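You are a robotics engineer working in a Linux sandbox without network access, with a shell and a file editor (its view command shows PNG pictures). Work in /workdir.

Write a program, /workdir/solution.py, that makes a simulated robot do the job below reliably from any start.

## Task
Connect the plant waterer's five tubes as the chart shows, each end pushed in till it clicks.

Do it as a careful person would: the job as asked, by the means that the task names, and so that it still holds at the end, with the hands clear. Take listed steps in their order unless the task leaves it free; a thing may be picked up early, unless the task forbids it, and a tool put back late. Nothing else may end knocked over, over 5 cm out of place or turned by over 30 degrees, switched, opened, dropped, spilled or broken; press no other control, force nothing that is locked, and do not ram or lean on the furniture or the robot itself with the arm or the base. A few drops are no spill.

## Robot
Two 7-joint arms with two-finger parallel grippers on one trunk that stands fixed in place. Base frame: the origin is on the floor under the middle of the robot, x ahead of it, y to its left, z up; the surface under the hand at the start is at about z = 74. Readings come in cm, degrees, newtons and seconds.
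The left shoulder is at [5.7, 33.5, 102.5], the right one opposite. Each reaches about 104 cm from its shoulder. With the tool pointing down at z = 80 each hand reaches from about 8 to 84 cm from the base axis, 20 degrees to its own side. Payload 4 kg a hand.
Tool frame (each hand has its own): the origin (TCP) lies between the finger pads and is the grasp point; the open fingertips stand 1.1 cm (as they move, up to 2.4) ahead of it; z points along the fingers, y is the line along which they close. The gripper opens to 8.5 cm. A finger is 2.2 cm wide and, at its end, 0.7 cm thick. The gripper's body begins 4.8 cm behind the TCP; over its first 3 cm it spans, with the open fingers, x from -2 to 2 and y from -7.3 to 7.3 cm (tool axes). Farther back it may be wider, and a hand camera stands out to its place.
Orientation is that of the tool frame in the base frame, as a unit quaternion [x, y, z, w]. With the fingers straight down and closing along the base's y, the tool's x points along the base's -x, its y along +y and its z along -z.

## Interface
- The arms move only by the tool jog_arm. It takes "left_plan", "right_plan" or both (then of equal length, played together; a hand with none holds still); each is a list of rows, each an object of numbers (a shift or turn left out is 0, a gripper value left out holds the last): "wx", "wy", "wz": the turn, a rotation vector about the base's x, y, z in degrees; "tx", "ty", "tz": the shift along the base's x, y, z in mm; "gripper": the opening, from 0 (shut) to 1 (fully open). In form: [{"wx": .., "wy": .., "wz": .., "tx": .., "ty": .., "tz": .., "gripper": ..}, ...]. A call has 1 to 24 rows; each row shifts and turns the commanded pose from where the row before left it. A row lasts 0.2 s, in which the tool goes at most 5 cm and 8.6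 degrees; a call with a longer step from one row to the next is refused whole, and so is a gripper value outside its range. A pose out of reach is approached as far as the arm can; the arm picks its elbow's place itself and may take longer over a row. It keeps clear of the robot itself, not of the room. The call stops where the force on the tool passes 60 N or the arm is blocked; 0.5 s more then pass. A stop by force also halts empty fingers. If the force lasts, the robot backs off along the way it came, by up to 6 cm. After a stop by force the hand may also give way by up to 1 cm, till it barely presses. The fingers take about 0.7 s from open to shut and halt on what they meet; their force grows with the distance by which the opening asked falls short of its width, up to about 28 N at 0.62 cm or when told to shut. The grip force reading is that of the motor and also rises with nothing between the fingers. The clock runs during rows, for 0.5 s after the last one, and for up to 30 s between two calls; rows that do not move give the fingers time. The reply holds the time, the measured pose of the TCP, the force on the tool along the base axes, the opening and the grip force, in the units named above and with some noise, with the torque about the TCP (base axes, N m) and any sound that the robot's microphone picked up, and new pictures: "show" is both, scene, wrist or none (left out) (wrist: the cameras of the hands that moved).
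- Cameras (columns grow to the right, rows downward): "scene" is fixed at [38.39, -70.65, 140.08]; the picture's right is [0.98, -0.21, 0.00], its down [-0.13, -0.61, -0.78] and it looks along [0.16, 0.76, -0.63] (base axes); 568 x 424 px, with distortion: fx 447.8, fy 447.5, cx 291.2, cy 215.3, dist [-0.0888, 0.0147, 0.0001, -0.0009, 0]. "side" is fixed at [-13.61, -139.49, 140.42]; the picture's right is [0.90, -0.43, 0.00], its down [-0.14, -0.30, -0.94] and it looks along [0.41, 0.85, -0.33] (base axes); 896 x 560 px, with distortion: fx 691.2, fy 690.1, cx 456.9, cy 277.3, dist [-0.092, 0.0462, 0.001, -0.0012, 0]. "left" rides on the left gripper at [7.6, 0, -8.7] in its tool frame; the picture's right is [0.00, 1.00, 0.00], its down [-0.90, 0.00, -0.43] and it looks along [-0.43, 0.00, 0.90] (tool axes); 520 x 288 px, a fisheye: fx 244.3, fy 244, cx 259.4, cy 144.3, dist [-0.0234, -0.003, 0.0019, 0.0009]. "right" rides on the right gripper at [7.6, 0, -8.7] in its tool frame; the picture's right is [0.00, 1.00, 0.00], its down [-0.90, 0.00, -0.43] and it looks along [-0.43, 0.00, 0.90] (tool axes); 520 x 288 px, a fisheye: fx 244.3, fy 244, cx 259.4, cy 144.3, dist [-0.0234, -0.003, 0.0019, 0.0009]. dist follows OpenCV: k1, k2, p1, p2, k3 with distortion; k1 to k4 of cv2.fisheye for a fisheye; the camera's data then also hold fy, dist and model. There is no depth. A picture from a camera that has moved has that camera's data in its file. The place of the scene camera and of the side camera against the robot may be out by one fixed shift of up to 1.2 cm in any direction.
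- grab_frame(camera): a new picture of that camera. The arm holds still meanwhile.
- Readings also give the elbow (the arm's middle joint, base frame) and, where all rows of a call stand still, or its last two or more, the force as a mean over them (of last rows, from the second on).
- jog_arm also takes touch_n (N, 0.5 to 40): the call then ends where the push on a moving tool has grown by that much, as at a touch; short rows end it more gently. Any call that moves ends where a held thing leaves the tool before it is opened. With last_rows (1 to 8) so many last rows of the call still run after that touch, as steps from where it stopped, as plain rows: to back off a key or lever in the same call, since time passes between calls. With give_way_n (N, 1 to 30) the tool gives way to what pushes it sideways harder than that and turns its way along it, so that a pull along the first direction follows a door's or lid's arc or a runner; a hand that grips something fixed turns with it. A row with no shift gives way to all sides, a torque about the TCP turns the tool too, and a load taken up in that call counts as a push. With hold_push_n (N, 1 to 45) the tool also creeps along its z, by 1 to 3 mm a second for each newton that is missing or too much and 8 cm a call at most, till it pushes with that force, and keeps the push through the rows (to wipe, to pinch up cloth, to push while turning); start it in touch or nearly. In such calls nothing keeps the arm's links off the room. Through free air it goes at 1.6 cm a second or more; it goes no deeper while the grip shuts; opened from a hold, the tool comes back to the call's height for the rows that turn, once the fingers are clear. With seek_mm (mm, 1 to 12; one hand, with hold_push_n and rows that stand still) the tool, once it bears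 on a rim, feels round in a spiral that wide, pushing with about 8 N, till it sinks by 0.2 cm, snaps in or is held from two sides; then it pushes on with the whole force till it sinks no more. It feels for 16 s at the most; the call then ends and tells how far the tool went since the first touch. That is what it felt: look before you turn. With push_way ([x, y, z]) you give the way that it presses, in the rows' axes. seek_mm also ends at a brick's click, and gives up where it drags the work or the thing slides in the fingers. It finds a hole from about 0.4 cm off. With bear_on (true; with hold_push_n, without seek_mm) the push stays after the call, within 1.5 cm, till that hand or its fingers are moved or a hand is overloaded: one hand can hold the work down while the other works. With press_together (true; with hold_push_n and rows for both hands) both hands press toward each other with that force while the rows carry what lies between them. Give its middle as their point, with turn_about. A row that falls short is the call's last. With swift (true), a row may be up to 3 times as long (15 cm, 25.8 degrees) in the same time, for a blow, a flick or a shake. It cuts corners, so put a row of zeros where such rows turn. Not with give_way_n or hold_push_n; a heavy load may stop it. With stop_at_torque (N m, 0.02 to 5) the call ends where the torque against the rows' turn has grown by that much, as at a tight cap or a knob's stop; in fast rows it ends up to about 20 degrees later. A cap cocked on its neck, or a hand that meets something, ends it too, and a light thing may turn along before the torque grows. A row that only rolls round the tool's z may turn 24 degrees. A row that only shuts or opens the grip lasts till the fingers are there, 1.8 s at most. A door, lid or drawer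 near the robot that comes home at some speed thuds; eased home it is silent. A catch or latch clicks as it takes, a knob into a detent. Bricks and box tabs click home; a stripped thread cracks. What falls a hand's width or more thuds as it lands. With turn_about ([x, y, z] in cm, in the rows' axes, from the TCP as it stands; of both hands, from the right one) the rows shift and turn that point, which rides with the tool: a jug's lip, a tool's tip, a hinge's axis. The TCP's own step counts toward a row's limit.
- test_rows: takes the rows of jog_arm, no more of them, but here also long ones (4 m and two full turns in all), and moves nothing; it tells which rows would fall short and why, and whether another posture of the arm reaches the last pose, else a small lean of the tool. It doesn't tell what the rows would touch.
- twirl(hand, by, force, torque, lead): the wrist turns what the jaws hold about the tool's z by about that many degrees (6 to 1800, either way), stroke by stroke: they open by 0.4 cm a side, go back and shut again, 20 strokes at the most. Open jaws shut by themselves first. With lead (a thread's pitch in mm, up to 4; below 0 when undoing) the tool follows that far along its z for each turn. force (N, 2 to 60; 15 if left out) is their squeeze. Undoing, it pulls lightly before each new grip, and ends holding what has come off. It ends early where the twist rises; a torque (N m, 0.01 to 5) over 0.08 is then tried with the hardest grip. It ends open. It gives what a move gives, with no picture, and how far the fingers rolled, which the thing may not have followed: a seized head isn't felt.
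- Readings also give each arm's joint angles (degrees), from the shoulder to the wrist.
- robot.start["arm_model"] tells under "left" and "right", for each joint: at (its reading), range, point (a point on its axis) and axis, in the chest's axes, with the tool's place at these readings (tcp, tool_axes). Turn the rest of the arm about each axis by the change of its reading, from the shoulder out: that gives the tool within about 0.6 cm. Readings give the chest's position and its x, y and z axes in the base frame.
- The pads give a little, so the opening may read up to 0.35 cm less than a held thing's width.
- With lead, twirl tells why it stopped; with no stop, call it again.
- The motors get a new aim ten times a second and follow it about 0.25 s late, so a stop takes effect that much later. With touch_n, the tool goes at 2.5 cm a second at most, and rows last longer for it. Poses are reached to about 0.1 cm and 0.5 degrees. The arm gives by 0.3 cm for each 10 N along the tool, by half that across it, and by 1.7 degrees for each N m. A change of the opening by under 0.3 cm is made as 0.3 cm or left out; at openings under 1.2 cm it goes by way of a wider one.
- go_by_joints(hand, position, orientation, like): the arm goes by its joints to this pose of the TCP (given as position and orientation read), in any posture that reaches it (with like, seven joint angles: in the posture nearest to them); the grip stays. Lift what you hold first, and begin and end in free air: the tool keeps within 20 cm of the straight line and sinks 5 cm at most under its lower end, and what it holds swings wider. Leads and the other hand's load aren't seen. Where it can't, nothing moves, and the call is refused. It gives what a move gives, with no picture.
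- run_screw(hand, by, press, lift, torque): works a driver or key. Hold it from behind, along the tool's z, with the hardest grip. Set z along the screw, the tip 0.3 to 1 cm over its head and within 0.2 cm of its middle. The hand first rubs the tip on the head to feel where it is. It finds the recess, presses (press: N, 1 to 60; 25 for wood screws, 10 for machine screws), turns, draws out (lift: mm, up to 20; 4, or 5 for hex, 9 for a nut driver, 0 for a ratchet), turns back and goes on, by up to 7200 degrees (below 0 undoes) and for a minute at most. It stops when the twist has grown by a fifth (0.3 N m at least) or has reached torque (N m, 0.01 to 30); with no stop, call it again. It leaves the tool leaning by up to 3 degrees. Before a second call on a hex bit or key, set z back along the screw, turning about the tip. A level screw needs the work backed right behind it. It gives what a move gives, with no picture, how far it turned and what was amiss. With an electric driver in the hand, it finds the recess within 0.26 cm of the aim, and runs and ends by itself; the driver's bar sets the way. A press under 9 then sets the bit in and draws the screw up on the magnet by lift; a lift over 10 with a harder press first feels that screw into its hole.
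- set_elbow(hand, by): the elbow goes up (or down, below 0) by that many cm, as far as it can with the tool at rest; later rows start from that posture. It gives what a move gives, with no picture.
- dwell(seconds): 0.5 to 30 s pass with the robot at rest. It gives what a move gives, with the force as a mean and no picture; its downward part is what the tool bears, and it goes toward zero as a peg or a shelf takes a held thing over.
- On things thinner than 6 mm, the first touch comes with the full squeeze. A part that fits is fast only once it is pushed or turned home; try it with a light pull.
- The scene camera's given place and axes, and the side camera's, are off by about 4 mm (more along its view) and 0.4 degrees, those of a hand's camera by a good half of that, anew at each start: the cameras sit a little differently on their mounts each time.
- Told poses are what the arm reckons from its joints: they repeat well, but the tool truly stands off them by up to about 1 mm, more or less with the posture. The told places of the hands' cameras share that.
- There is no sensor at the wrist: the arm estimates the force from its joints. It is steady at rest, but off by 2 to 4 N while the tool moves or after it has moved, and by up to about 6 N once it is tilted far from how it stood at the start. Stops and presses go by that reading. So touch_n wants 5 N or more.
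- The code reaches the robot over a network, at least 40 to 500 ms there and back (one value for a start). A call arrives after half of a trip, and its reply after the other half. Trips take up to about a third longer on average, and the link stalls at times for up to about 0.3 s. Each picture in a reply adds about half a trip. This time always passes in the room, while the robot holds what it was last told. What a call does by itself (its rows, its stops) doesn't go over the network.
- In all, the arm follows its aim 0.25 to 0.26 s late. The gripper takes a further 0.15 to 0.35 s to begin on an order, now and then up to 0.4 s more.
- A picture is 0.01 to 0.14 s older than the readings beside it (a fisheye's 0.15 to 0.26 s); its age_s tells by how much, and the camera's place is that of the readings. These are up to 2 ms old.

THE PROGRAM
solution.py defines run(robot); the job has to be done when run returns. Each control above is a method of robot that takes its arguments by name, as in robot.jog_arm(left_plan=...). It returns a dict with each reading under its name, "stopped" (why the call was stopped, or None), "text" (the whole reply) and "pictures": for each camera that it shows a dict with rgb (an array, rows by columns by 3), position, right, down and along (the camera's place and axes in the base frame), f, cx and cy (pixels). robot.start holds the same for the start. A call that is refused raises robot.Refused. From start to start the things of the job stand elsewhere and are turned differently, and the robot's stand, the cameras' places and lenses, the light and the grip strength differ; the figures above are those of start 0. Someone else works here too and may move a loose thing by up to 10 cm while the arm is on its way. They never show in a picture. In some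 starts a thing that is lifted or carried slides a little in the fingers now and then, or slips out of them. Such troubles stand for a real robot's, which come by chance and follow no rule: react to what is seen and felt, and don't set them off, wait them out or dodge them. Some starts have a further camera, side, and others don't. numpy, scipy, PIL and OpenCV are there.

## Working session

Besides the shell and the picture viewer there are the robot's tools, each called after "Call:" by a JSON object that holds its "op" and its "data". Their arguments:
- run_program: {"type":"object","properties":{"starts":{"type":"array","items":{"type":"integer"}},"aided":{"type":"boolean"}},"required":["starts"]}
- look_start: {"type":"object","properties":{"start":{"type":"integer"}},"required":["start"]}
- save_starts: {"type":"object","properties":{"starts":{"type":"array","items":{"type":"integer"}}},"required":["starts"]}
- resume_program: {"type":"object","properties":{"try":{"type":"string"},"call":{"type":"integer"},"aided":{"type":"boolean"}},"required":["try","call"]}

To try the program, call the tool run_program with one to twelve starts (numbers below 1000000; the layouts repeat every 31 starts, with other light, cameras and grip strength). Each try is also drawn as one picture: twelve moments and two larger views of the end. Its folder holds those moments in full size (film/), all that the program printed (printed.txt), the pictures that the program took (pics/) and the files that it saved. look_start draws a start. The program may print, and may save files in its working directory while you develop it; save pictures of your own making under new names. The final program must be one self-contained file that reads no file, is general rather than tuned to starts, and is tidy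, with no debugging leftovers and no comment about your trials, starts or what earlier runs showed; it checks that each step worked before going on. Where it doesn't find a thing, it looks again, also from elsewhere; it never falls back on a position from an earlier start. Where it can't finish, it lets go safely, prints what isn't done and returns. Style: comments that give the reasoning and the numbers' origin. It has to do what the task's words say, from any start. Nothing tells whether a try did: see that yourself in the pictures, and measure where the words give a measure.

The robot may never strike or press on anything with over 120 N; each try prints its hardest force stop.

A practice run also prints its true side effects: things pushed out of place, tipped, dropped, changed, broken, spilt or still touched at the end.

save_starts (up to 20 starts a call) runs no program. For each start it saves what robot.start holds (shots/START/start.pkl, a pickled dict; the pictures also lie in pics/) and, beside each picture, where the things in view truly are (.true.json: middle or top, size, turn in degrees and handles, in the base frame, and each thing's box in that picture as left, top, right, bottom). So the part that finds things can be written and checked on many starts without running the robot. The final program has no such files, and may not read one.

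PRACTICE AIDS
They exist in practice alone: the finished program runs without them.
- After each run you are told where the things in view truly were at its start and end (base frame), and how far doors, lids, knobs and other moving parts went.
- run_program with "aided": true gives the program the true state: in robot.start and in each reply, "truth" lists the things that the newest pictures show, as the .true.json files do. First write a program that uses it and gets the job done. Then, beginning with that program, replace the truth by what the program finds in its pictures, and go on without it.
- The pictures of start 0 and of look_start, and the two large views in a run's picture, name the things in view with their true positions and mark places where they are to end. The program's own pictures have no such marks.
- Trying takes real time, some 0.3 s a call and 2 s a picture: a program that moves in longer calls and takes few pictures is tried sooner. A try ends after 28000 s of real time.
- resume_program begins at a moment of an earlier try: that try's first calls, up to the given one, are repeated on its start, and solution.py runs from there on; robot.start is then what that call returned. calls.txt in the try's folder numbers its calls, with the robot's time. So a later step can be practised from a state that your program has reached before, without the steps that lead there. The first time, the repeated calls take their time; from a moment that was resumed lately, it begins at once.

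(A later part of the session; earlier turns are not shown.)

View /workdir/tmp/a.png

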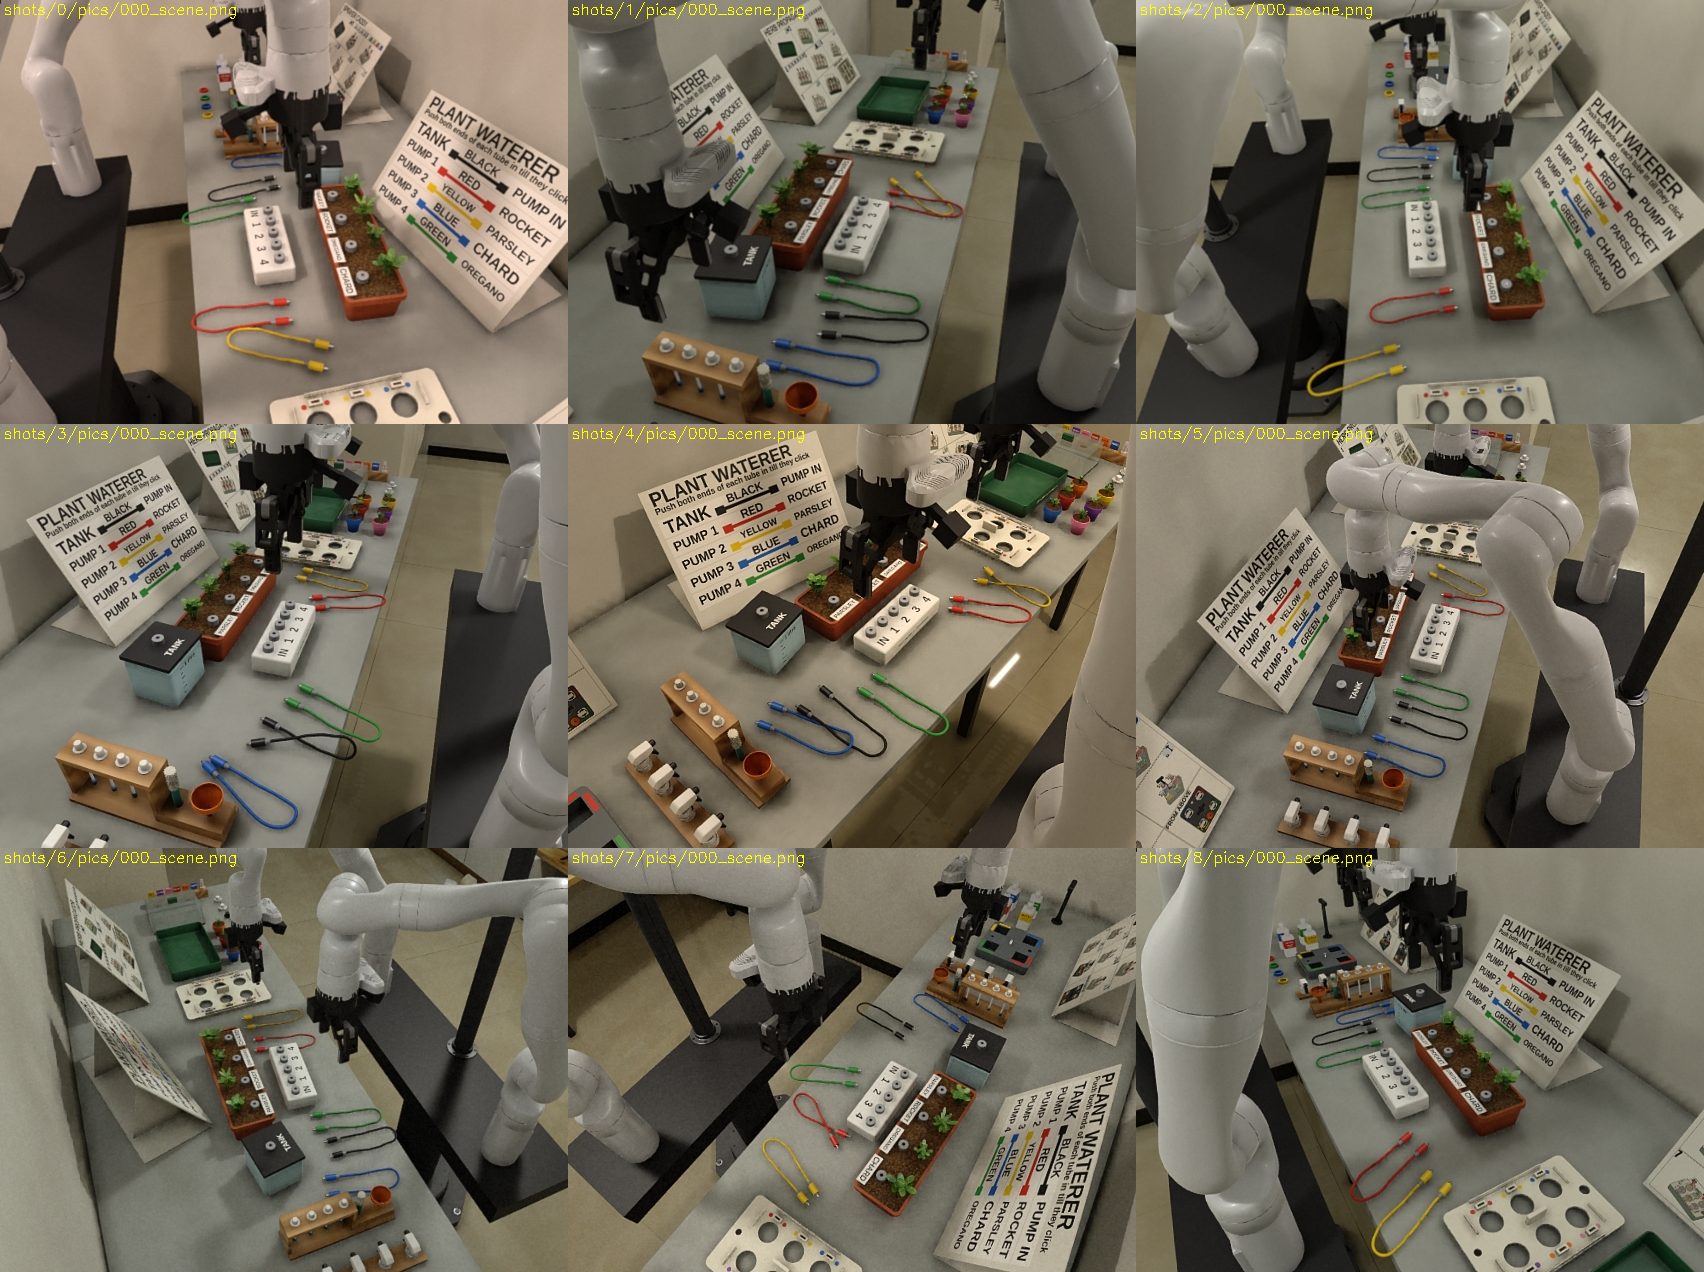

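View /workdir/tmp/b.png

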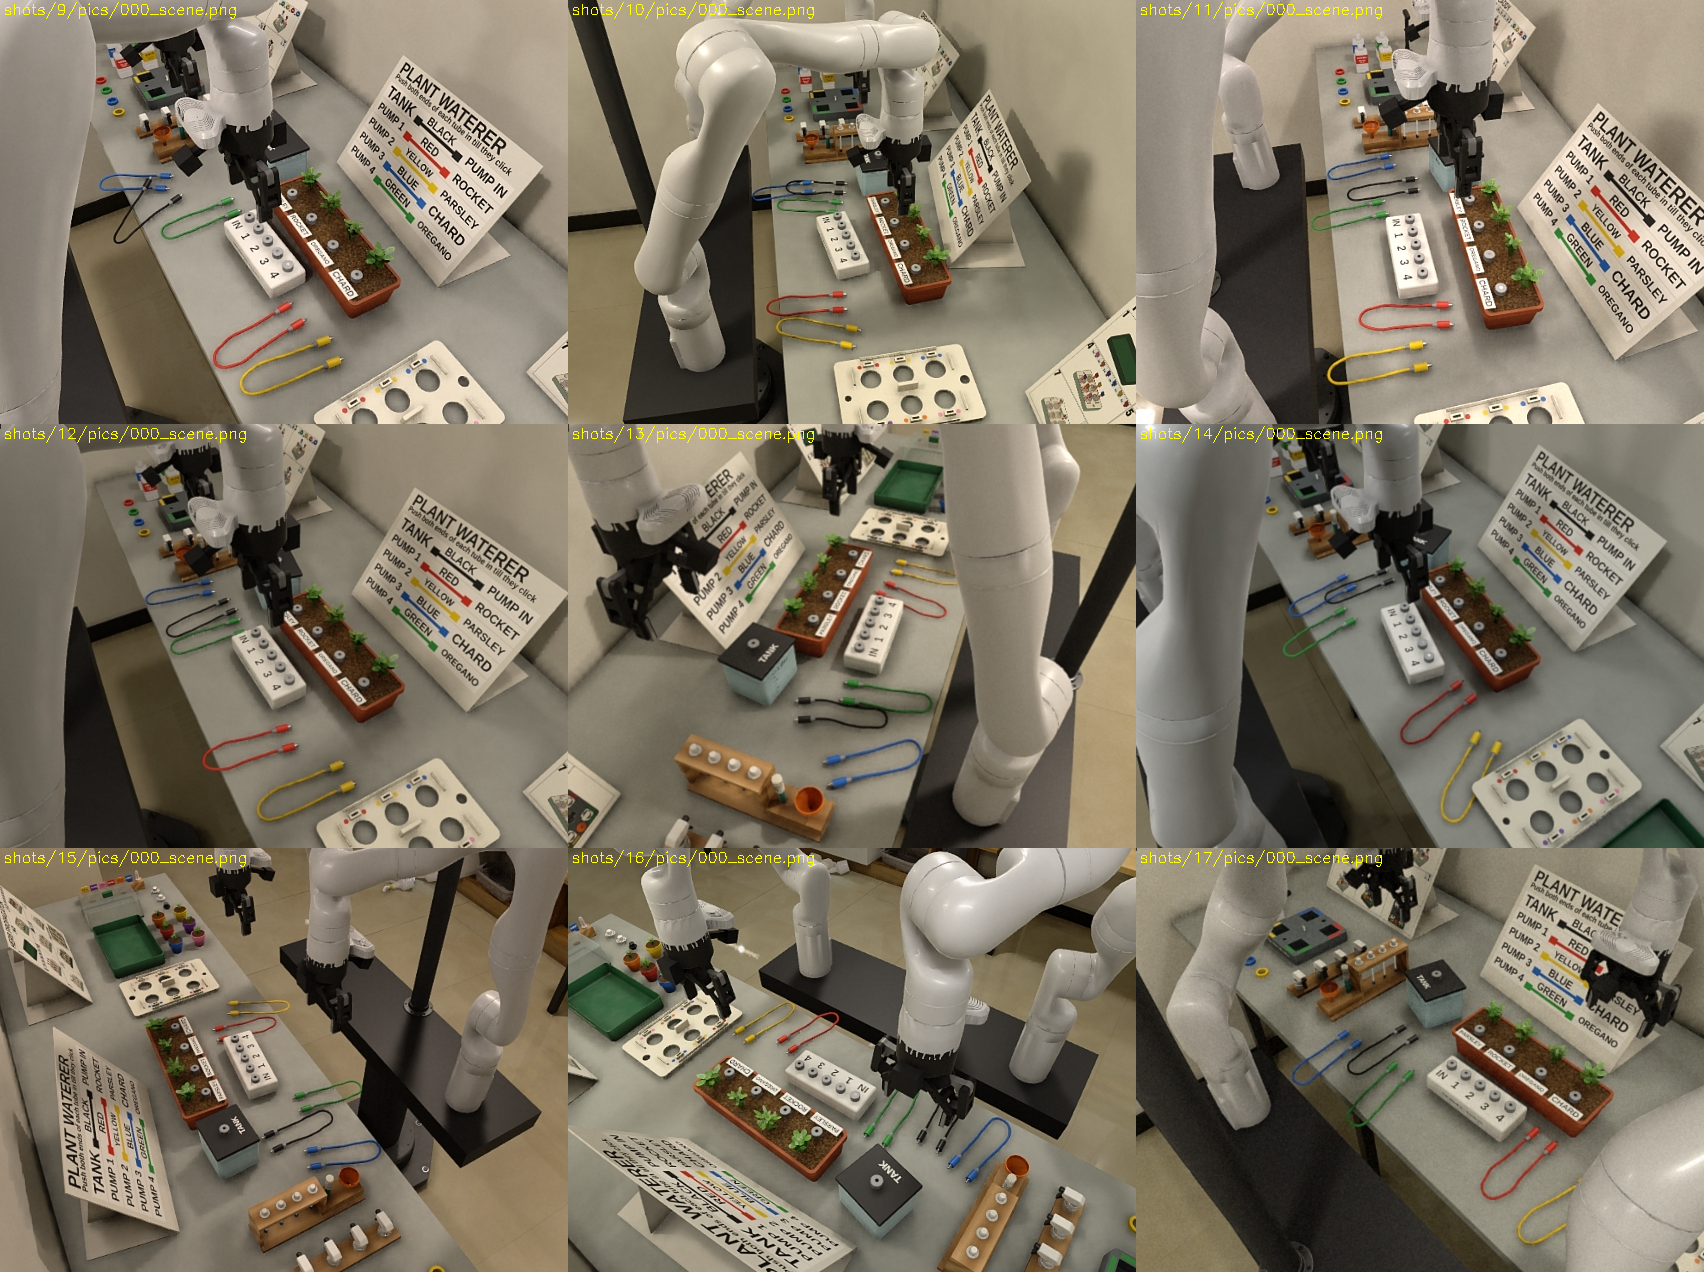

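View /workdir/tmp/c.png

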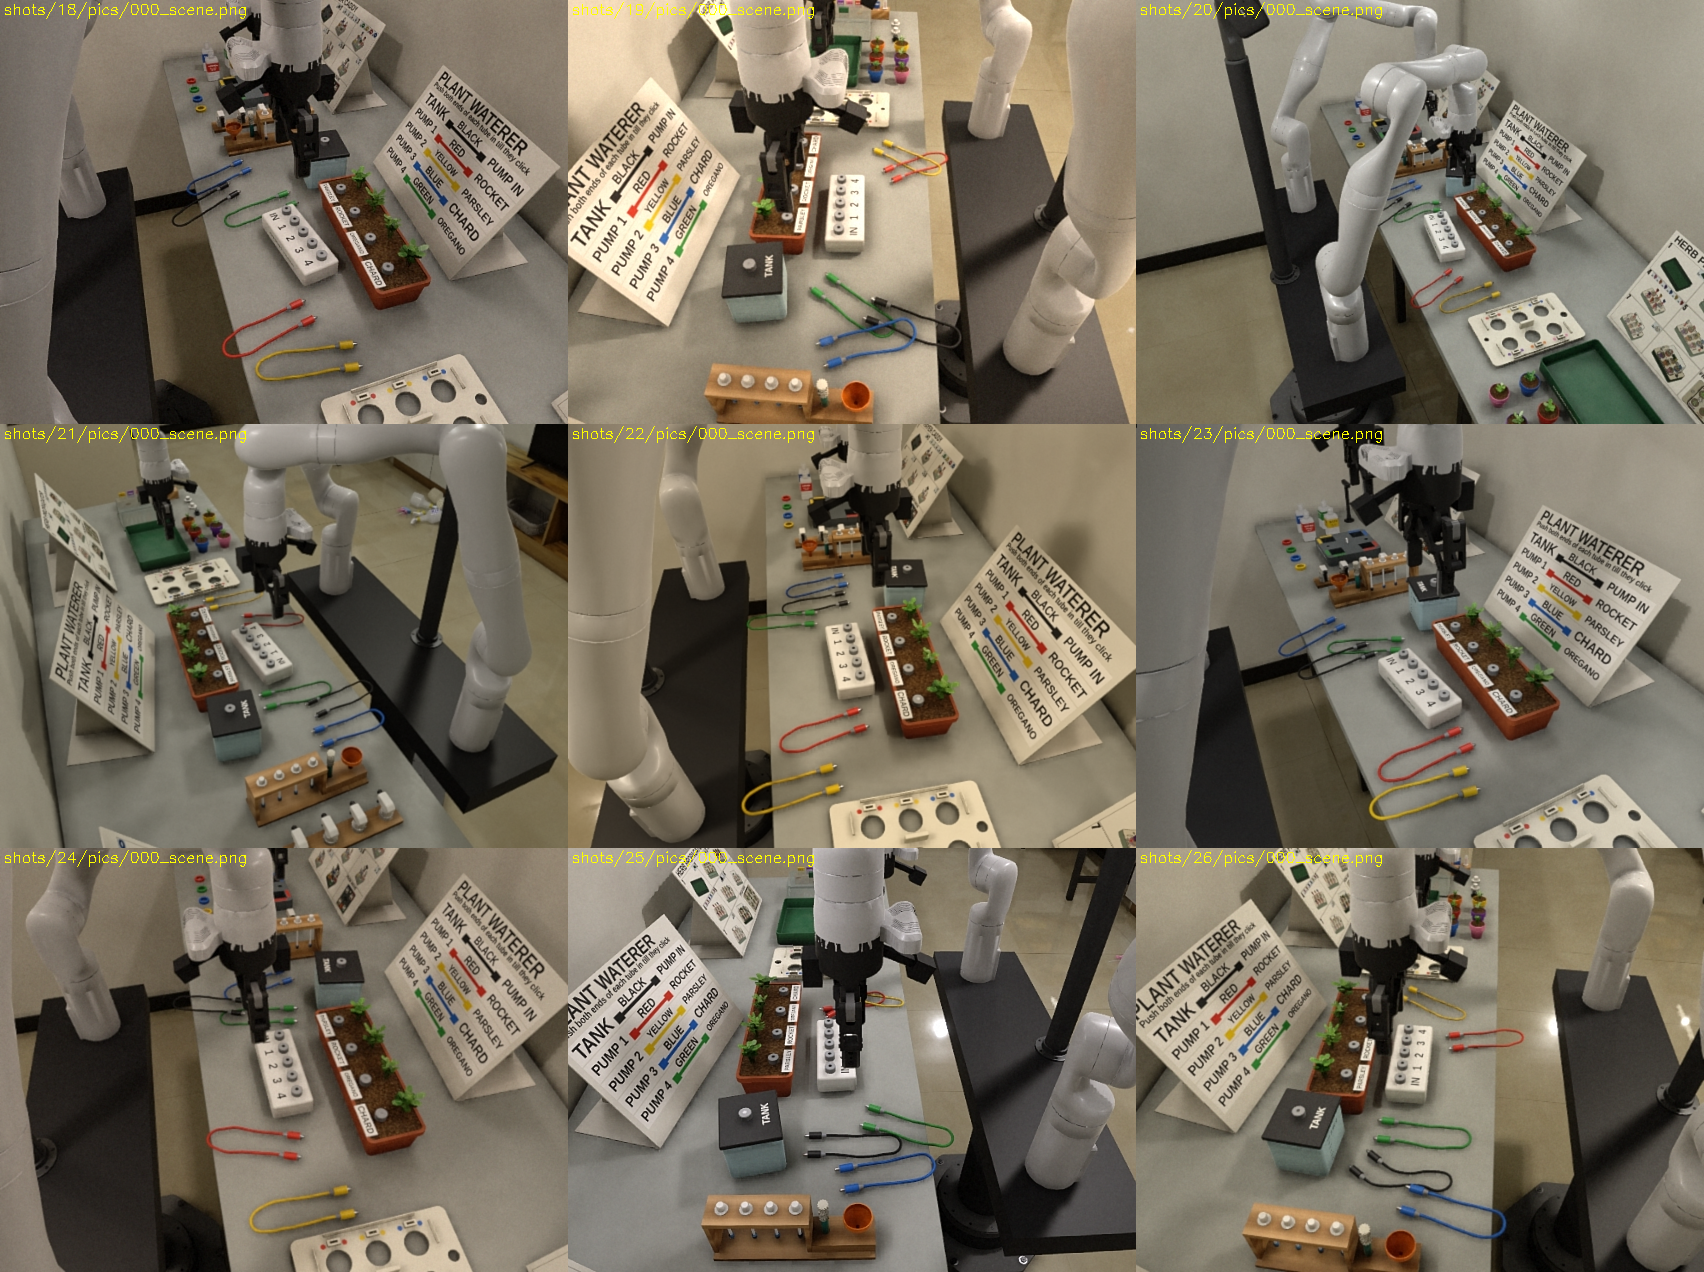

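View /workdir/tmp/d.png

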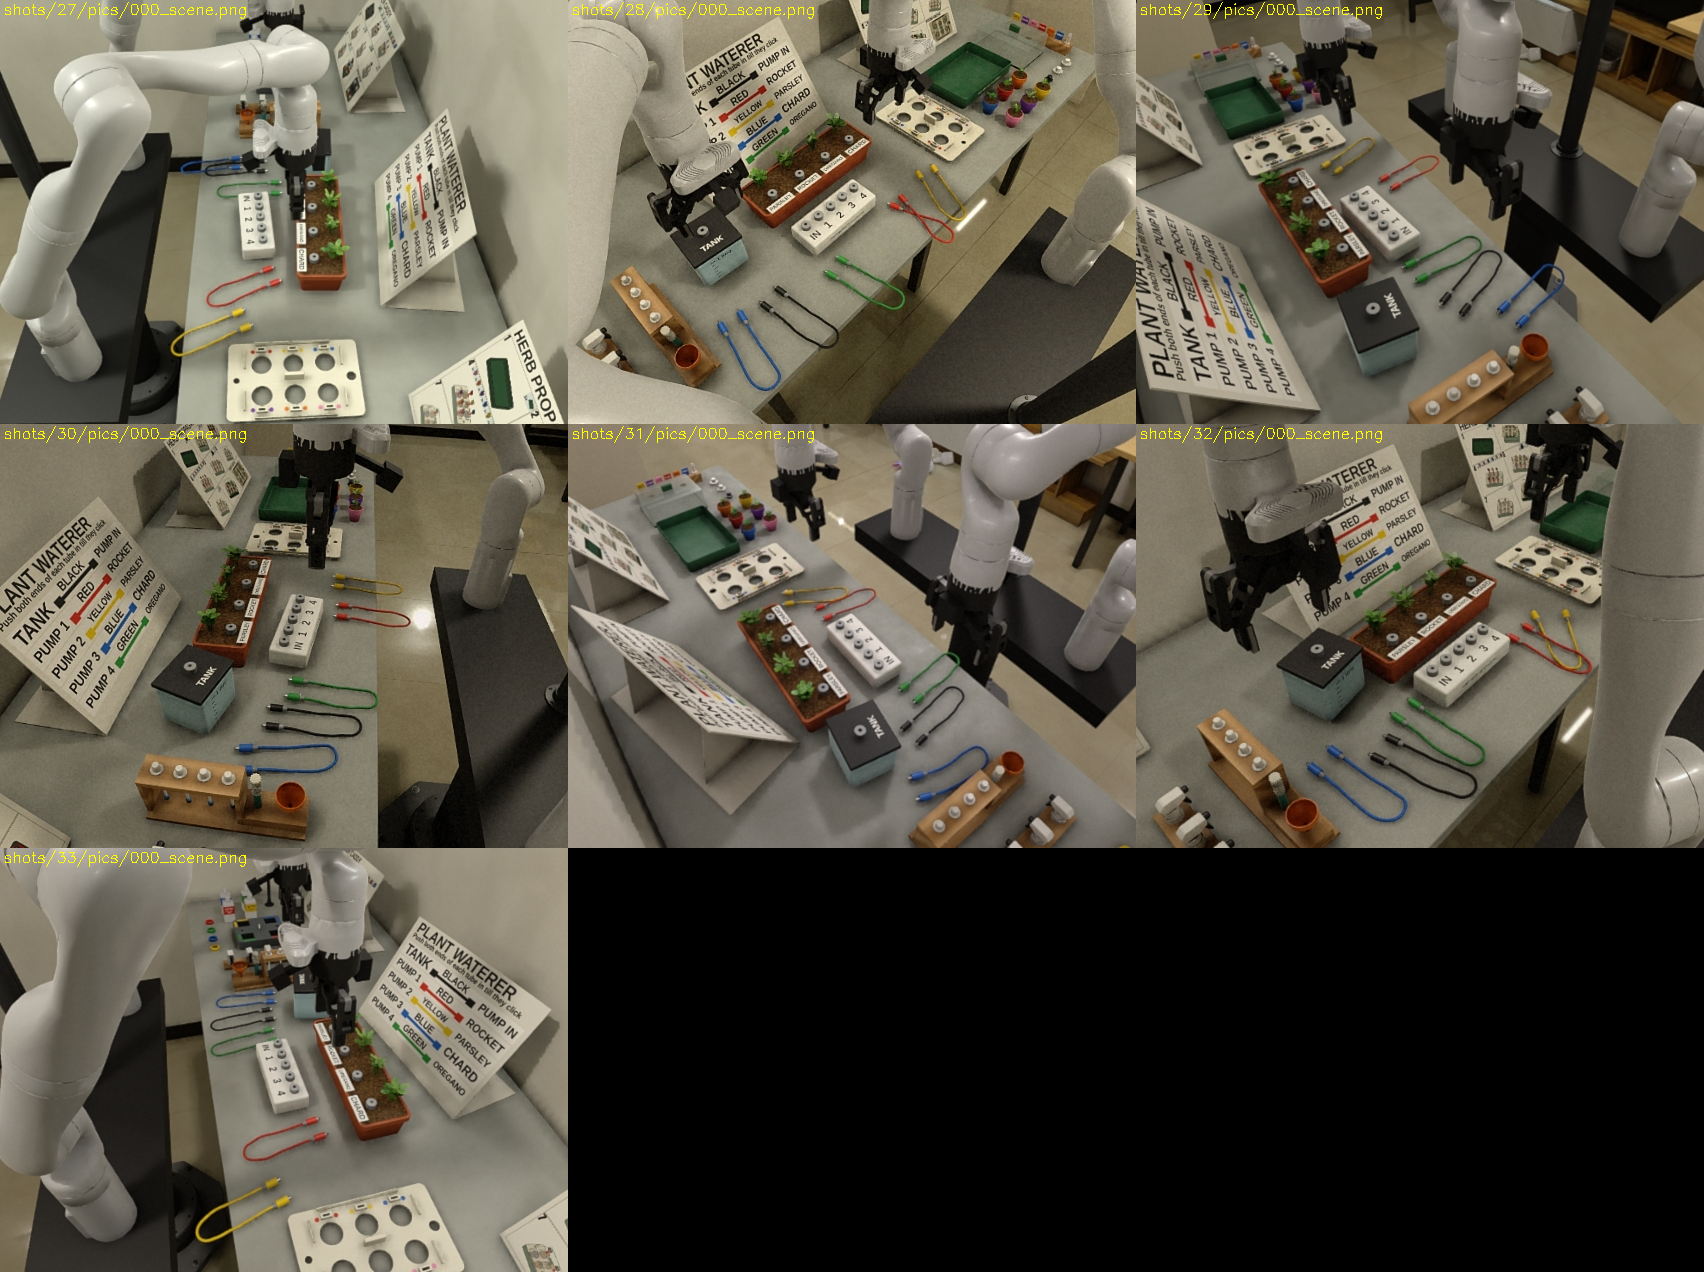

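```bash
cd /workdir; cat > truth.py <<'E'
import json,glob,pickle
def truth(s):
    T={}
    for c in ['scene','side','left','right']:
        try: d=json.load(open(f'shots/{s}/pics/000_{c}.true.json'))
        except: continue
        for t in d['things']:
            T[(t['name'],tuple(t['centre']))]=t
    return list(T.values())
if __name__=='__main__':
    for s in range(34):
        T=truth(s)
        d=pickle.load(open(f'shots/{s}/start.pkl','rb'))
        print(s, d['left_position'], d['right_position'], list(d['pictures']), sorted(set(t['name'] for t in T if 'tube' not in t['name'])))
        for col in ['black','red','yellow','blue','green']:
            print('   ',col,[(t['centre'],t['yaw'],t['tilt']) for t in T if t['name']==col+' tube connector'])
E
python3 truth.py
```

```text
0 [51.81, 33.68, 100.41] [50.57, -19.91, 104.04] ['scene', 'right', 'left', 'side'] []
    black [([53.5, 24.5, 74.7], -85.0, 90), ([53.9, 20.1, 74.7], -85.0, 90)]
    red [([48.2, -16.2, 74.7], -96.0, 90), ([47.8, -20.6, 74.7], -96.0, 90)]
    yellow [([53.4, -26.9, 74.7], -118.0, 90), ([51.4, -30.8, 74.7], -118.0, 90)]
    blue [([61.3, 33.8, 74.7], -113.0, 90), ([59.6, 29.7, 74.7], -113.0, 90)]
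    green [([47.0, 16.7, 74.7], -86.0, 90), ([47.4, 12.3, 74.7], -86.0, 90)]
1 [52.56, 53.84, 100.85] [37.48, -3.35, 109.08] ['scene', 'right', 'left', 'side'] []
    black [([43.5, 34.4, 74.7], -77.0, 90), ([44.5, 30.1, 74.7], -77.0, 90)]
    red [([44.1, -4.8, 74.7], -89.0, 90), ([43.8, -9.7, 74.7], -93.0, 88)]
    yellow [([44.8, -14.1, 74.7], -128.0, 90), ([40.0, -19.0, 74.7], -139.0, 90)]
    blue [([49.5, 42.7, 74.7], -86.0, 90), ([49.8, 38.3, 74.7], -86.0, 90)]
    green [([47.0, 26.2, 74.7], -89.0, 90), ([47.1, 21.8, 74.7], -89.0, 90)]
2 [43.96, 13.46, 105.85] [49.9, -21.63, 106.25] ['scene', 'right', 'left', 'side'] ['sealed water tank']
    black [([45.9, 20.2, 74.7], -89.0, 90), ([46.0, 15.7, 74.7], -89.0, 90)]
    red [([47.8, -20.7, 74.7], -83.0, 90), ([48.3, -25.1, 74.7], -83.0, 90)]
    yellow [([36.3, -33.2, 74.7], -75.0, 90), ([37.4, -37.4, 74.7], -75.0, 90)]
    blue [([48.5, 28.1, 74.7], -98.0, 90), ([48.0, 23.7, 74.7], -97.0, 90)]
    green [([44.7, 11.3, 74.7], -84.0, 90), ([45.1, 6.9, 74.7], -84.0, 90)]
3 [42.72, 17.09, 106.88] [49.64, -22.12, 100.33] ['scene', 'right', 'left', 'side'] ['herb trough']
    black [([45.0, 25.0, 74.9], 134.0, 78), ([44.7, 20.0, 74.7], 69.0, 92)]
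    red [([45.6, -16.5, 74.7], -66.0, 90), ([47.4, -20.6, 74.7], -66.0, 90)]
    yellow [([53.3, -28.0, 74.7], -94.0, 90), ([53.0, -32.4, 74.7], -94.0, 90)]
    blue [([50.6, 32.0, 74.7], -118.0, 90), ([49.7, 30.4, 74.7], -105.0, 90)]
    green [([42.3, 14.3, 74.7], -107.0, 90), ([41.0, 10.1, 74.7], -107.0, 90)]
4 [39.11, 24.16, 110.2] [44.94, -10.07, 105.54] ['scene', 'right', 'left', 'side'] ['drip pump']
    black [([51.6, 31.2, 74.7], -86.0, 88), ([51.6, 25.5, 74.7], -92.0, 90)]
    red [([45.7, -9.3, 74.7], -64.0, 90), ([47.5, -12.3, 74.7], -58.0, 90)]
    yellow [([46.8, -21.1, 74.7], 119.0, 90), ([47.2, -25.0, 74.8], 78.0, 97)]
    blue [([54.5, 38.1, 74.7], -71.0, 90), ([55.8, 33.9, 74.7], -71.0, 90)]
    green [([45.8, 20.7, 74.7], -86.0, 90), ([46.1, 16.3, 74.7], -86.0, 90)]
5 [50.35, 20.36, 103.56] [44.29, -12.42, 108.71] ['scene', 'right', 'left', 'side'] ['sealed water tank']
    black [([46.4, 23.5, 74.7], -95.0, 90), ([46.0, 19.1, 74.7], -95.0, 90)]
    red [([45.0, -15.2, 74.7], -86.0, 90), ([45.3, -19.6, 74.7], -86.0, 90)]
    yellow [([51.4, -26.7, 74.7], -110.0, 90), ([49.9, -30.8, 74.7], -109.0, 90)]
    blue [([48.8, 33.6, 74.7], -95.0, 90), ([48.4, 29.2, 74.7], -95.0, 90)]
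    green [([47.8, 15.8, 74.7], -95.0, 90), ([47.5, 11.4, 74.7], -94.0, 90)]
6 [43.88, 13.88, 107.79] [48.94, -23.61, 101.6] ['scene', 'right', 'left', 'side'] ['herb trough']
    black [([43.3, 19.2, 74.7], -97.0, 90), ([42.8, 14.9, 74.7], -97.0, 90)]
    red [([48.5, -20.9, 74.7], -104.0, 90), ([47.4, -25.2, 74.7], -104.0, 90)]
    yellow [([47.9, -30.9, 74.7], -97.0, 90), ([47.4, -35.2, 74.7], -97.0, 90)]
    blue [([48.5, 28.6, 74.7], -103.0, 90), ([47.5, 24.3, 74.7], -103.0, 90)]
    green [([44.0, 10.7, 74.7], -104.0, 90), ([42.9, 6.4, 74.7], -104.0, 90)]
7 [50.12, 37.65, 104.57] [37.38, -4.43, 106.62] ['scene', 'right', 'left', 'side'] []
    black [([41.1, 32.8, 74.7], -97.0, 90), ([40.6, 28.4, 74.7], -97.0, 90)]
    red [([44.3, -4.1, 74.9], 96.0, 98), ([43.9, -6.7, 74.7], 62.0, 90)]
    yellow [([46.6, -18.2, 74.7], -112.0, 90), ([45.9, -21.0, 74.7], -104.0, 90)]
    blue [([53.1, 43.5, 74.7], -103.0, 90), ([52.0, 39.2, 74.7], -103.0, 90)]
    green [([36.4, 12.2, 74.7], -65.0, 90), ([38.2, 8.2, 74.7], -65.0, 90)]
8 [43.25, 15.77, 109.33] [40.22, -22.28, 110.31] ['scene', 'right', 'left', 'side'] ['sealed water tank']
    black [([45.2, 21.7, 74.7], -96.0, 90), ([44.7, 17.3, 74.7], -96.0, 90)]
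    red [([35.4, -21.7, 74.7], -70.0, 90), ([36.9, -25.9, 74.7], -70.0, 90)]
    yellow [([34.3, -32.0, 74.7], -67.0, 90), ([36.1, -36.1, 74.7], -67.0, 90)]
    blue [([54.1, 28.4, 74.7], -96.0, 90), ([53.7, 24.0, 74.7], -96.0, 90)]
    green [([43.4, 11.2, 74.7], -99.0, 90), ([42.7, 6.9, 74.7], -99.0, 90)]
9 [47.76, 25.73, 102.25] [45.38, -7.4, 103.59] ['scene', 'right', 'left', 'side'] []
    black [([42.0, 27.6, 74.8], 106.0, 94), ([37.8, 35.1, 75.7], 125.0, 104)]
    red [([49.1, -10.4, 74.7], -86.0, 90), ([49.4, -14.8, 74.7], -86.0, 90)]
    yellow [([51.6, -20.1, 74.7], -98.0, 90), ([50.9, -24.4, 74.7], -98.0, 90)]
    blue [([42.7, 36.6, 74.7], -123.0, 90), ([40.3, 32.9, 74.7], -123.0, 90)]
    green [([51.9, 21.0, 74.7], -92.0, 90), ([51.5, 16.8, 74.7], -93.0, 90)]
10 [49.26, 23.01, 101.71] [48.26, -25.07, 104.39] ['scene', 'right', 'left', 'side'] []
    black [([42.7, 19.7, 74.7], -103.0, 90), ([41.7, 15.4, 74.7], -103.0, 90)]
    red [([36.1, -22.2, 74.7], -96.0, 90), ([35.6, -26.6, 74.7], -97.0, 90)]
    yellow [([37.8, -32.3, 74.7], -114.0, 90), ([35.9, -36.3, 74.7], -113.0, 90)]
    blue [([33.2, 21.6, 74.7], -90.0, 90), ([33.2, 17.3, 74.7], -90.0, 90)]
    green [([40.3, 11.4, 74.7], -108.0, 90), ([39.0, 7.2, 74.7], -108.0, 90)]
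11 [54.31, 31.32, 99.35] [42.69, -16.91, 110.31] ['scene', 'right', 'left', 'side'] []
    black [([43.5, 23.4, 74.7], -92.0, 90), ([43.4, 19.0, 74.7], -92.0, 90)]
    red [([42.5, -15.2, 74.7], -101.0, 90), ([41.6, -19.5, 74.7], -101.0, 90)]
    yellow [([35.7, -22.7, 74.7], -91.0, 90), ([35.6, -27.1, 74.7], -91.0, 90)]
    blue [([38.6, 34.2, 74.7], -85.0, 90), ([39.0, 29.8, 74.7], -85.0, 90)]
    green [([34.1, 16.7, 74.7], -86.0, 90), ([34.4, 12.3, 74.7], -86.0, 90)]
12 [47.53, 26.3, 102.64] [45.23, -8.68, 107.48] ['scene', 'right', 'left', 'side'] ['sealed water tank']
    black [([50.2, 29.1, 74.7], -86.0, 90), ([50.5, 24.7, 74.7], -86.0, 90)]
    red [([46.5, -10.9, 74.7], -101.0, 90), ([45.7, -15.2, 74.7], -101.0, 90)]
    yellow [([51.6, -22.8, 74.7], -95.0, 90), ([51.3, -27.1, 74.7], -95.0, 90)]
    blue [([48.9, 38.5, 74.7], -105.0, 90), ([47.8, 34.2, 74.7], -105.0, 90)]
    green [([49.9, 21.4, 74.7], -95.0, 90), ([49.5, 17.0, 74.7], -95.0, 90)]
13 [51.21, 39.09, 108.7] [45.61, -6.15, 101.39] ['scene', 'right', 'left', 'side'] ['herb trough']
    black [([40.4, 29.0, 74.7], -65.0, 90), ([42.3, 25.0, 74.7], -65.0, 90)]
    red [([38.1, -10.6, 74.7], -103.0, 90), ([37.1, -14.8, 74.7], -102.0, 90)]
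    yellow [([37.0, -20.3, 74.7], -88.0, 90), ([37.2, -24.7, 74.7], -88.0, 90)]
    blue [([29.3, 38.4, 74.7], -54.0, 90), ([31.9, 34.9, 74.7], -54.0, 90)]
    green [([34.0, 22.0, 74.7], -80.0, 90), ([34.8, 17.7, 74.7], -80.0, 90)]
14 [43.46, 15.0, 107.46] [43.16, -15.83, 105.23] ['scene', 'right', 'left', 'side'] ['drip pump']
    black [([55.7, 18.1, 74.7], -94.0, 90), ([55.4, 13.9, 74.7], -93.0, 90)]
    red [([52.6, -21.0, 74.7], -81.0, 90), ([53.3, -25.4, 74.7], -81.0, 90)]
    yellow [([49.0, -33.1, 74.7], -60.0, 90), ([51.2, -36.9, 74.7], -60.0, 90)]
    blue [([46.1, 21.4, 74.7], -81.0, 90), ([46.2, 16.8, 74.8], -82.0, 87)]
    green [([40.8, 10.9, 74.7], -83.0, 90), ([41.3, 6.5, 74.7], -83.0, 90)]
15 [41.45, 19.88, 108.71] [43.17, -15.83, 109.93] ['scene', 'right', 'left', 'side'] ['mini funnel']
    black [([54.1, 23.5, 74.7], -90.0, 90), ([54.2, 19.1, 74.7], -90.0, 90)]
    red [([50.6, -15.2, 74.7], -99.0, 90), ([49.9, -19.6, 74.7], -99.0, 90)]
    yellow [([43.6, -23.3, 74.7], -113.0, 90), ([41.8, -27.3, 74.7], -113.0, 90)]
    blue [([48.9, 31.9, 74.7], -109.0, 90), ([47.5, 27.7, 74.7], -109.0, 90)]
    green [([42.7, 16.7, 74.7], -99.0, 90), ([42.0, 12.4, 74.7], -99.0, 90)]
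16 [48.88, 23.64, 102.42] [50.99, -19.03, 101.07] ['scene', 'right', 'left', 'side'] ['sealed water tank']
    black [([37.0, 25.8, 74.7], -85.0, 90), ([37.3, 21.4, 74.7], -85.0, 90)]
    red [([34.4, -16.7, 74.7], -102.0, 90), ([33.5, -21.0, 74.7], -102.0, 90)]
    yellow [([38.2, -27.8, 74.7], -99.0, 90), ([37.6, -32.2, 74.7], -98.0, 90)]
    blue [([39.4, 34.1, 74.7], -100.0, 90), ([38.7, 29.8, 74.7], -100.0, 90)]
    green [([42.4, 16.1, 74.7], -87.0, 90), ([42.6, 11.7, 74.7], -87.0, 90)]
17 [49.99, 37.87, 99.4] [52.38, -14.4, 103.68] ['scene', 'right', 'left', 'side'] []
    black [([43.5, 28.9, 74.7], -92.0, 90), ([43.4, 24.5, 74.7], -92.0, 90)]
    red [([43.9, -10.3, 74.7], -90.0, 90), ([43.9, -14.7, 74.7], -90.0, 90)]
    yellow [([42.8, -23.3, 74.7], -102.0, 90), ([41.9, -27.6, 74.7], -102.0, 90)]
    blue [([32.6, 36.4, 74.7], -86.0, 90), ([33.0, 32.0, 74.7], -86.0, 90)]
    green [([34.7, 21.4, 74.7], -79.0, 90), ([35.6, 17.1, 74.7], -78.0, 90)]
18 [52.94, 33.53, 100.61] [45.12, -8.92, 108.7] ['scene', 'right', 'left', 'side'] []
    black [([39.4, 29.0, 74.7], -66.0, 90), ([41.1, 25.0, 74.7], -66.0, 90)]
    red [([45.2, -10.9, 74.7], -79.0, 90), ([46.1, -15.2, 74.7], -79.0, 90)]
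    yellow [([50.9, -22.1, 74.7], -101.0, 90), ([50.1, -26.5, 74.7], -101.0, 90)]
    blue [([44.8, 37.6, 74.7], -72.0, 90), ([46.2, 33.4, 74.7], -72.0, 90)]
    green [([52.6, 21.3, 74.7], -81.0, 90), ([53.3, 16.9, 74.7], -81.0, 90)]
19 [45.71, 29.46, 110.11] [45.5, -7.0, 109.2] ['scene', 'right', 'left', 'side'] []
    black [([34.3, 28.8, 74.7], -109.0, 88), ([32.9, 24.6, 74.7], -109.0, 90)]
    red [([30.1, -10.2, 74.8], -58.0, 86), ([32.2, -13.7, 74.7], -57.0, 88)]
    yellow [([34.8, -20.2, 74.7], -122.0, 90), ([32.4, -23.7, 74.7], -121.0, 87)]
    blue [([40.5, 37.5, 74.7], -65.0, 90), ([42.4, 33.4, 74.7], -65.0, 90)]
    green [([45.2, 23.3, 74.7], -126.0, 90), ([42.6, 19.8, 74.7], -126.0, 90)]
20 [51.89, 32.66, 101.63] [44.12, -12.93, 106.37] ['scene', 'right', 'left', 'side'] []
    black [([38.0, 23.0, 74.7], -63.0, 90), ([40.0, 19.0, 74.7], -63.0, 90)]
    red [([39.8, -16.8, 74.7], -68.0, 90), ([41.5, -20.9, 74.7], -68.0, 90)]
    yellow [([48.6, -25.7, 74.7], -86.0, 90), ([48.9, -30.1, 74.7], -86.0, 90)]
    blue [([45.9, 32.2, 74.7], -79.0, 90), ([46.7, 27.8, 74.7], -79.0, 90)]
    green [([49.4, 16.9, 74.7], -106.0, 90), ([48.2, 12.6, 74.7], -106.0, 90)]
21 [45.03, 9.39, 108.86] [53.87, -39.72, 102.37] ['scene', 'right', 'left', 'side'] ['sealed water tank']
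    black [([33.9, 12.9, 74.7], -85.0, 90), ([34.3, 8.5, 74.7], -85.0, 90)]
    red [([37.7, -25.5, 74.7], -110.0, 90), ([36.2, -29.6, 74.7], -110.0, 90)]
    yellow [([44.1, -37.4, 74.7], -91.0, 90), ([44.0, -41.8, 74.7], -91.0, 90)]
    blue [([36.6, 21.4, 74.7], -90.0, 90), ([36.6, 17.0, 74.7], -90.0, 90)]
    green [([43.8, 5.9, 74.7], -97.0, 90), ([43.3, 1.5, 74.7], -97.0, 90)]
22 [47.65, 26.1, 101.0] [44.55, -11.41, 107.92] ['scene', 'right', 'left', 'side'] []
    black [([42.5, 23.7, 74.7], -83.0, 90), ([43.0, 19.3, 74.7], -83.0, 90)]
    red [([39.9, -16.1, 74.7], -80.0, 90), ([40.7, -20.4, 74.7], -80.0, 90)]
    yellow [([33.0, -28.1, 74.7], -82.0, 90), ([33.6, -32.5, 74.7], -82.0, 90)]
    blue [([43.4, 31.9, 74.7], -82.0, 90), ([44.0, 27.5, 74.7], -81.0, 90)]
    green [([33.9, 17.1, 74.7], -96.0, 90), ([33.4, 12.7, 74.7], -96.0, 90)]
23 [51.32, 36.02, 107.79] [44.51, -11.74, 110.3] ['scene', 'right', 'left', 'side'] []
    black [([44.1, 22.9, 74.7], -87.0, 88), ([44.6, 18.6, 74.7], -86.0, 90)]
    red [([50.7, -10.3, 74.7], -89.0, 90), ([50.8, -14.7, 74.7], -89.0, 90)]
    yellow [([47.3, -18.6, 74.7], -98.0, 90), ([46.7, -22.9, 74.7], -97.0, 90)]
    blue [([40.4, 36.5, 74.7], -72.0, 90), ([41.8, 32.3, 74.7], -72.0, 90)]
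    green [([52.6, 21.6, 74.7], -115.0, 90), ([50.7, 17.6, 74.7], -115.0, 90)]
24 [51.23, 47.66, 100.78] [37.56, -1.28, 103.22] ['scene', 'right', 'left', 'side'] []
    black [([39.3, 33.7, 74.7], -112.0, 90), ([37.6, 29.7, 74.7], -112.0, 89)]
    red [([43.0, -5.9, 74.7], -111.0, 90), ([41.4, -10.0, 74.7], -111.0, 90)]
    yellow [([48.3, -18.6, 74.7], -92.0, 90), ([48.2, -23.0, 74.7], -92.0, 90)]
    blue [([50.7, 42.6, 74.7], -76.0, 90), ([51.7, 38.3, 74.7], -76.0, 90)]
    green [([50.0, 28.4, 74.7], -102.0, 90), ([49.1, 24.1, 74.7], -102.0, 90)]
25 [41.89, 34.64, 106.78] [37.39, -4.03, 103.17] ['scene', 'right', 'left', 'side'] []
    black [([48.9, 29.2, 74.7], -90.0, 90), ([48.9, 24.8, 74.7], -90.0, 90)]
    red [([46.9, -13.6, 74.7], 133.0, 89), ([47.7, -15.9, 74.8], 102.0, 97)]
    yellow [([44.3, -21.6, 74.7], -111.0, 88), ([43.6, -24.3, 74.7], -104.0, 90)]
    blue [([42.1, 36.5, 74.7], -79.0, 90), ([43.1, 32.2, 74.7], -79.0, 90)]
    green [([38.6, 22.9, 74.8], -111.0, 87), ([37.4, 18.1, 74.7], -114.0, 90)]
26 [49.77, 21.81, 106.19] [50.99, -18.73, 100.36] ['scene', 'right', 'left', 'side'] ['drip pump']
    black [([56.7, 25.3, 74.7], -125.0, 90), ([54.1, 21.7, 74.7], -125.0, 90)]
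    red [([41.1, -9.4, 74.7], -74.0, 90), ([42.4, -13.6, 74.7], -74.0, 90)]
    yellow [([56.1, -26.2, 74.7], -117.0, 90), ([54.1, -30.1, 74.7], -117.0, 90)]
    blue [([46.5, 31.7, 74.7], -102.0, 90), ([45.7, 27.5, 74.7], -101.0, 90)]
    green [([53.1, 17.6, 74.7], -90.0, 90), ([53.1, 13.2, 74.7], -90.0, 90)]
27 [50.92, 35.22, 104.61] [52.19, -15.17, 102.94] ['scene', 'right', 'left', 'side'] []
    black [([44.9, 30.1, 74.7], -88.0, 90), ([45.0, 25.7, 74.7], -88.0, 90)]
    red [([46.1, -10.2, 74.7], -67.0, 90), ([47.8, -14.2, 74.7], -67.0, 90)]
    yellow [([39.2, -22.1, 74.7], -66.0, 90), ([41.0, -26.2, 74.7], -66.0, 90)]
    blue [([37.6, 31.8, 74.7], -84.0, 90), ([37.8, 27.6, 74.7], -84.0, 87)]
    green [([48.9, 20.7, 74.7], -90.0, 90), ([48.9, 16.3, 74.7], -90.0, 90)]
28 [50.94, 18.88, 103.52] [50.12, -20.98, 100.47] ['scene', 'right', 'left', 'side'] ['sealed water tank']
    black [([46.3, 18.4, 74.7], -83.0, 90), ([46.8, 14.0, 74.7], -82.0, 90)]
    red [([43.9, -19.5, 74.9], 110.0, 98), ([43.9, -22.6, 74.7], 76.0, 90)]
    yellow [([45.8, -31.6, 74.7], -114.0, 90), ([44.3, -35.9, 74.7], -113.0, 90)]
    blue [([49.1, 27.5, 74.7], -101.0, 90), ([48.2, 23.2, 74.7], -101.0, 90)]
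    green [([41.8, 4.0, 74.7], -79.0, 90), ([42.6, -0.3, 74.7], -79.0, 90)]
29 [48.12, 25.08, 103.17] [52.94, -12.41, 100.07] ['scene', 'right', 'left', 'side'] ['herb trough']
    black [([48.5, 25.5, 74.7], -69.0, 90), ([50.0, 21.4, 74.7], -69.0, 90)]
    red [([41.2, -12.1, 74.7], -81.0, 90), ([41.8, -16.5, 74.7], -81.0, 90)]
    yellow [([50.1, -25.6, 74.7], -68.0, 90), ([51.7, -29.7, 74.7], -68.0, 90)]
    blue [([41.3, 33.5, 74.7], -79.0, 90), ([42.2, 29.2, 74.7], -79.0, 90)]
    green [([51.1, 14.9, 74.7], -91.0, 90), ([51.0, 10.4, 74.7], -91.0, 90)]
30 [45.14, 8.87, 110.18] [46.06, -28.87, 104.0] ['scene', 'right', 'left', 'side'] ['drip pump']
    black [([51.8, 13.7, 74.7], -91.0, 90), ([51.7, 9.3, 74.7], -91.0, 90)]
    red [([40.8, -19.9, 74.7], -93.0, 90), ([40.6, -24.3, 74.7], -93.0, 90)]
    yellow [([42.2, -32.1, 74.7], -92.0, 90), ([42.0, -36.5, 74.7], -92.0, 90)]
    blue [([54.9, 23.4, 74.7], -80.0, 90), ([55.6, 19.0, 74.7], -80.0, 90)]
    green [([48.9, 6.2, 74.7], -93.0, 90), ([48.6, 1.8, 74.7], -93.0, 90)]
31 [48.8, 23.84, 102.35] [50.53, -19.98, 101.65] ['scene', 'right', 'left', 'side'] []
    black [([53.5, 24.5, 74.7], -85.0, 90), ([53.9, 20.1, 74.7], -85.0, 90)]
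    red [([48.2, -16.2, 74.7], -96.0, 90), ([47.8, -20.6, 74.7], -96.0, 90)]
    yellow [([53.4, -26.9, 74.7], -118.0, 90), ([51.4, -30.8, 74.7], -118.0, 90)]
    blue [([61.3, 33.8, 74.7], -113.0, 90), ([59.6, 29.7, 74.7], -113.0, 90)]
    green [([47.0, 16.7, 74.7], -86.0, 90), ([47.4, 12.3, 74.7], -86.0, 90)]
32 [44.51, 44.15, 109.03] [37.52, 0.25, 108.71] ['scene', 'right', 'left', 'side'] []
    black [([43.5, 34.4, 74.7], -77.0, 90), ([44.5, 30.1, 74.7], -77.0, 90)]
    red [([44.1, -4.8, 74.7], -89.0, 90), ([43.8, -9.7, 74.7], -93.0, 88)]
    yellow [([44.8, -14.1, 74.7], -128.0, 90), ([40.0, -19.0, 74.7], -139.0, 90)]
    blue [([49.5, 42.7, 74.7], -86.0, 90), ([49.8, 38.3, 74.7], -86.0, 90)]
    green [([47.0, 26.2, 74.7], -89.0, 90), ([47.1, 21.8, 74.7], -89.0, 90)]
33 [52.2, 15.24, 102.27] [49.31, -22.93, 103.73] ['scene', 'right', 'left', 'side'] ['sealed water tank']
    black [([45.9, 20.2, 74.7], -89.0, 90), ([46.0, 15.8, 74.7], -89.0, 90)]
    red [([47.8, -20.7, 74.7], -83.0, 90), ([48.4, -25.1, 74.7], -82.0, 90)]
    yellow [([36.3, -33.2, 74.7], -75.0, 90), ([37.5, -37.4, 74.7], -75.0, 90)]
    blue [([48.5, 28.1, 74.7], -98.0, 90), ([47.9, 23.7, 74.7], -97.0, 90)]
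    green [([44.7, 11.3, 74.7], -84.0, 90), ([45.1, 6.9, 74.7], -84.0, 90)]
```

Call:
{"op": "look_start", "data": {"start": 4}}

```text
time_s: 0.0
left_position: [39.11, 24.16, 110.2]
left_orientation: [0.001, 1.0, 0.0, 0.001]
left_contact_force: [0.0, 0.0, 0.0]
left_ft_torque: [0.0, 0.0, 0.0]
left_width: 8.52
left_finger_force: 0.1
left_joint angles: [-26.0, 7.3, -46.3, 90.8, 5.3, 84.2, 159.5]
left_elbow: [10.0, 35.81, 144.3]
right_position: [44.94, -10.07, 105.54]
right_orientation: [0.001, 1.0, 0.001, 0.001]
right_contact_force: [0.0, 0.0, 0.0]
right_ft_torque: [0.0, 0.0, 0.0]
right_width: 8.52
right_finger_force: 0.1
right_joint angles: [13.8, 21.7, -24.7, 79.9, 9.0, 80.2, 141.5]
right_elbow: [21.01, -29.9, 141.69]
chest position: [0.01, -0.01, 102.47]
chest axes: [[1.0, 0.0, 0.0], [0.0, 1.0, 0.0], [0.0, 0.0, 1.0]]
pictures: runs/003_start4/pics/000_scene.png, runs/003_start4/pics/000_right.png, runs/003_start4/pics/000_left.png, runs/003_start4/pics/000_side.png
```

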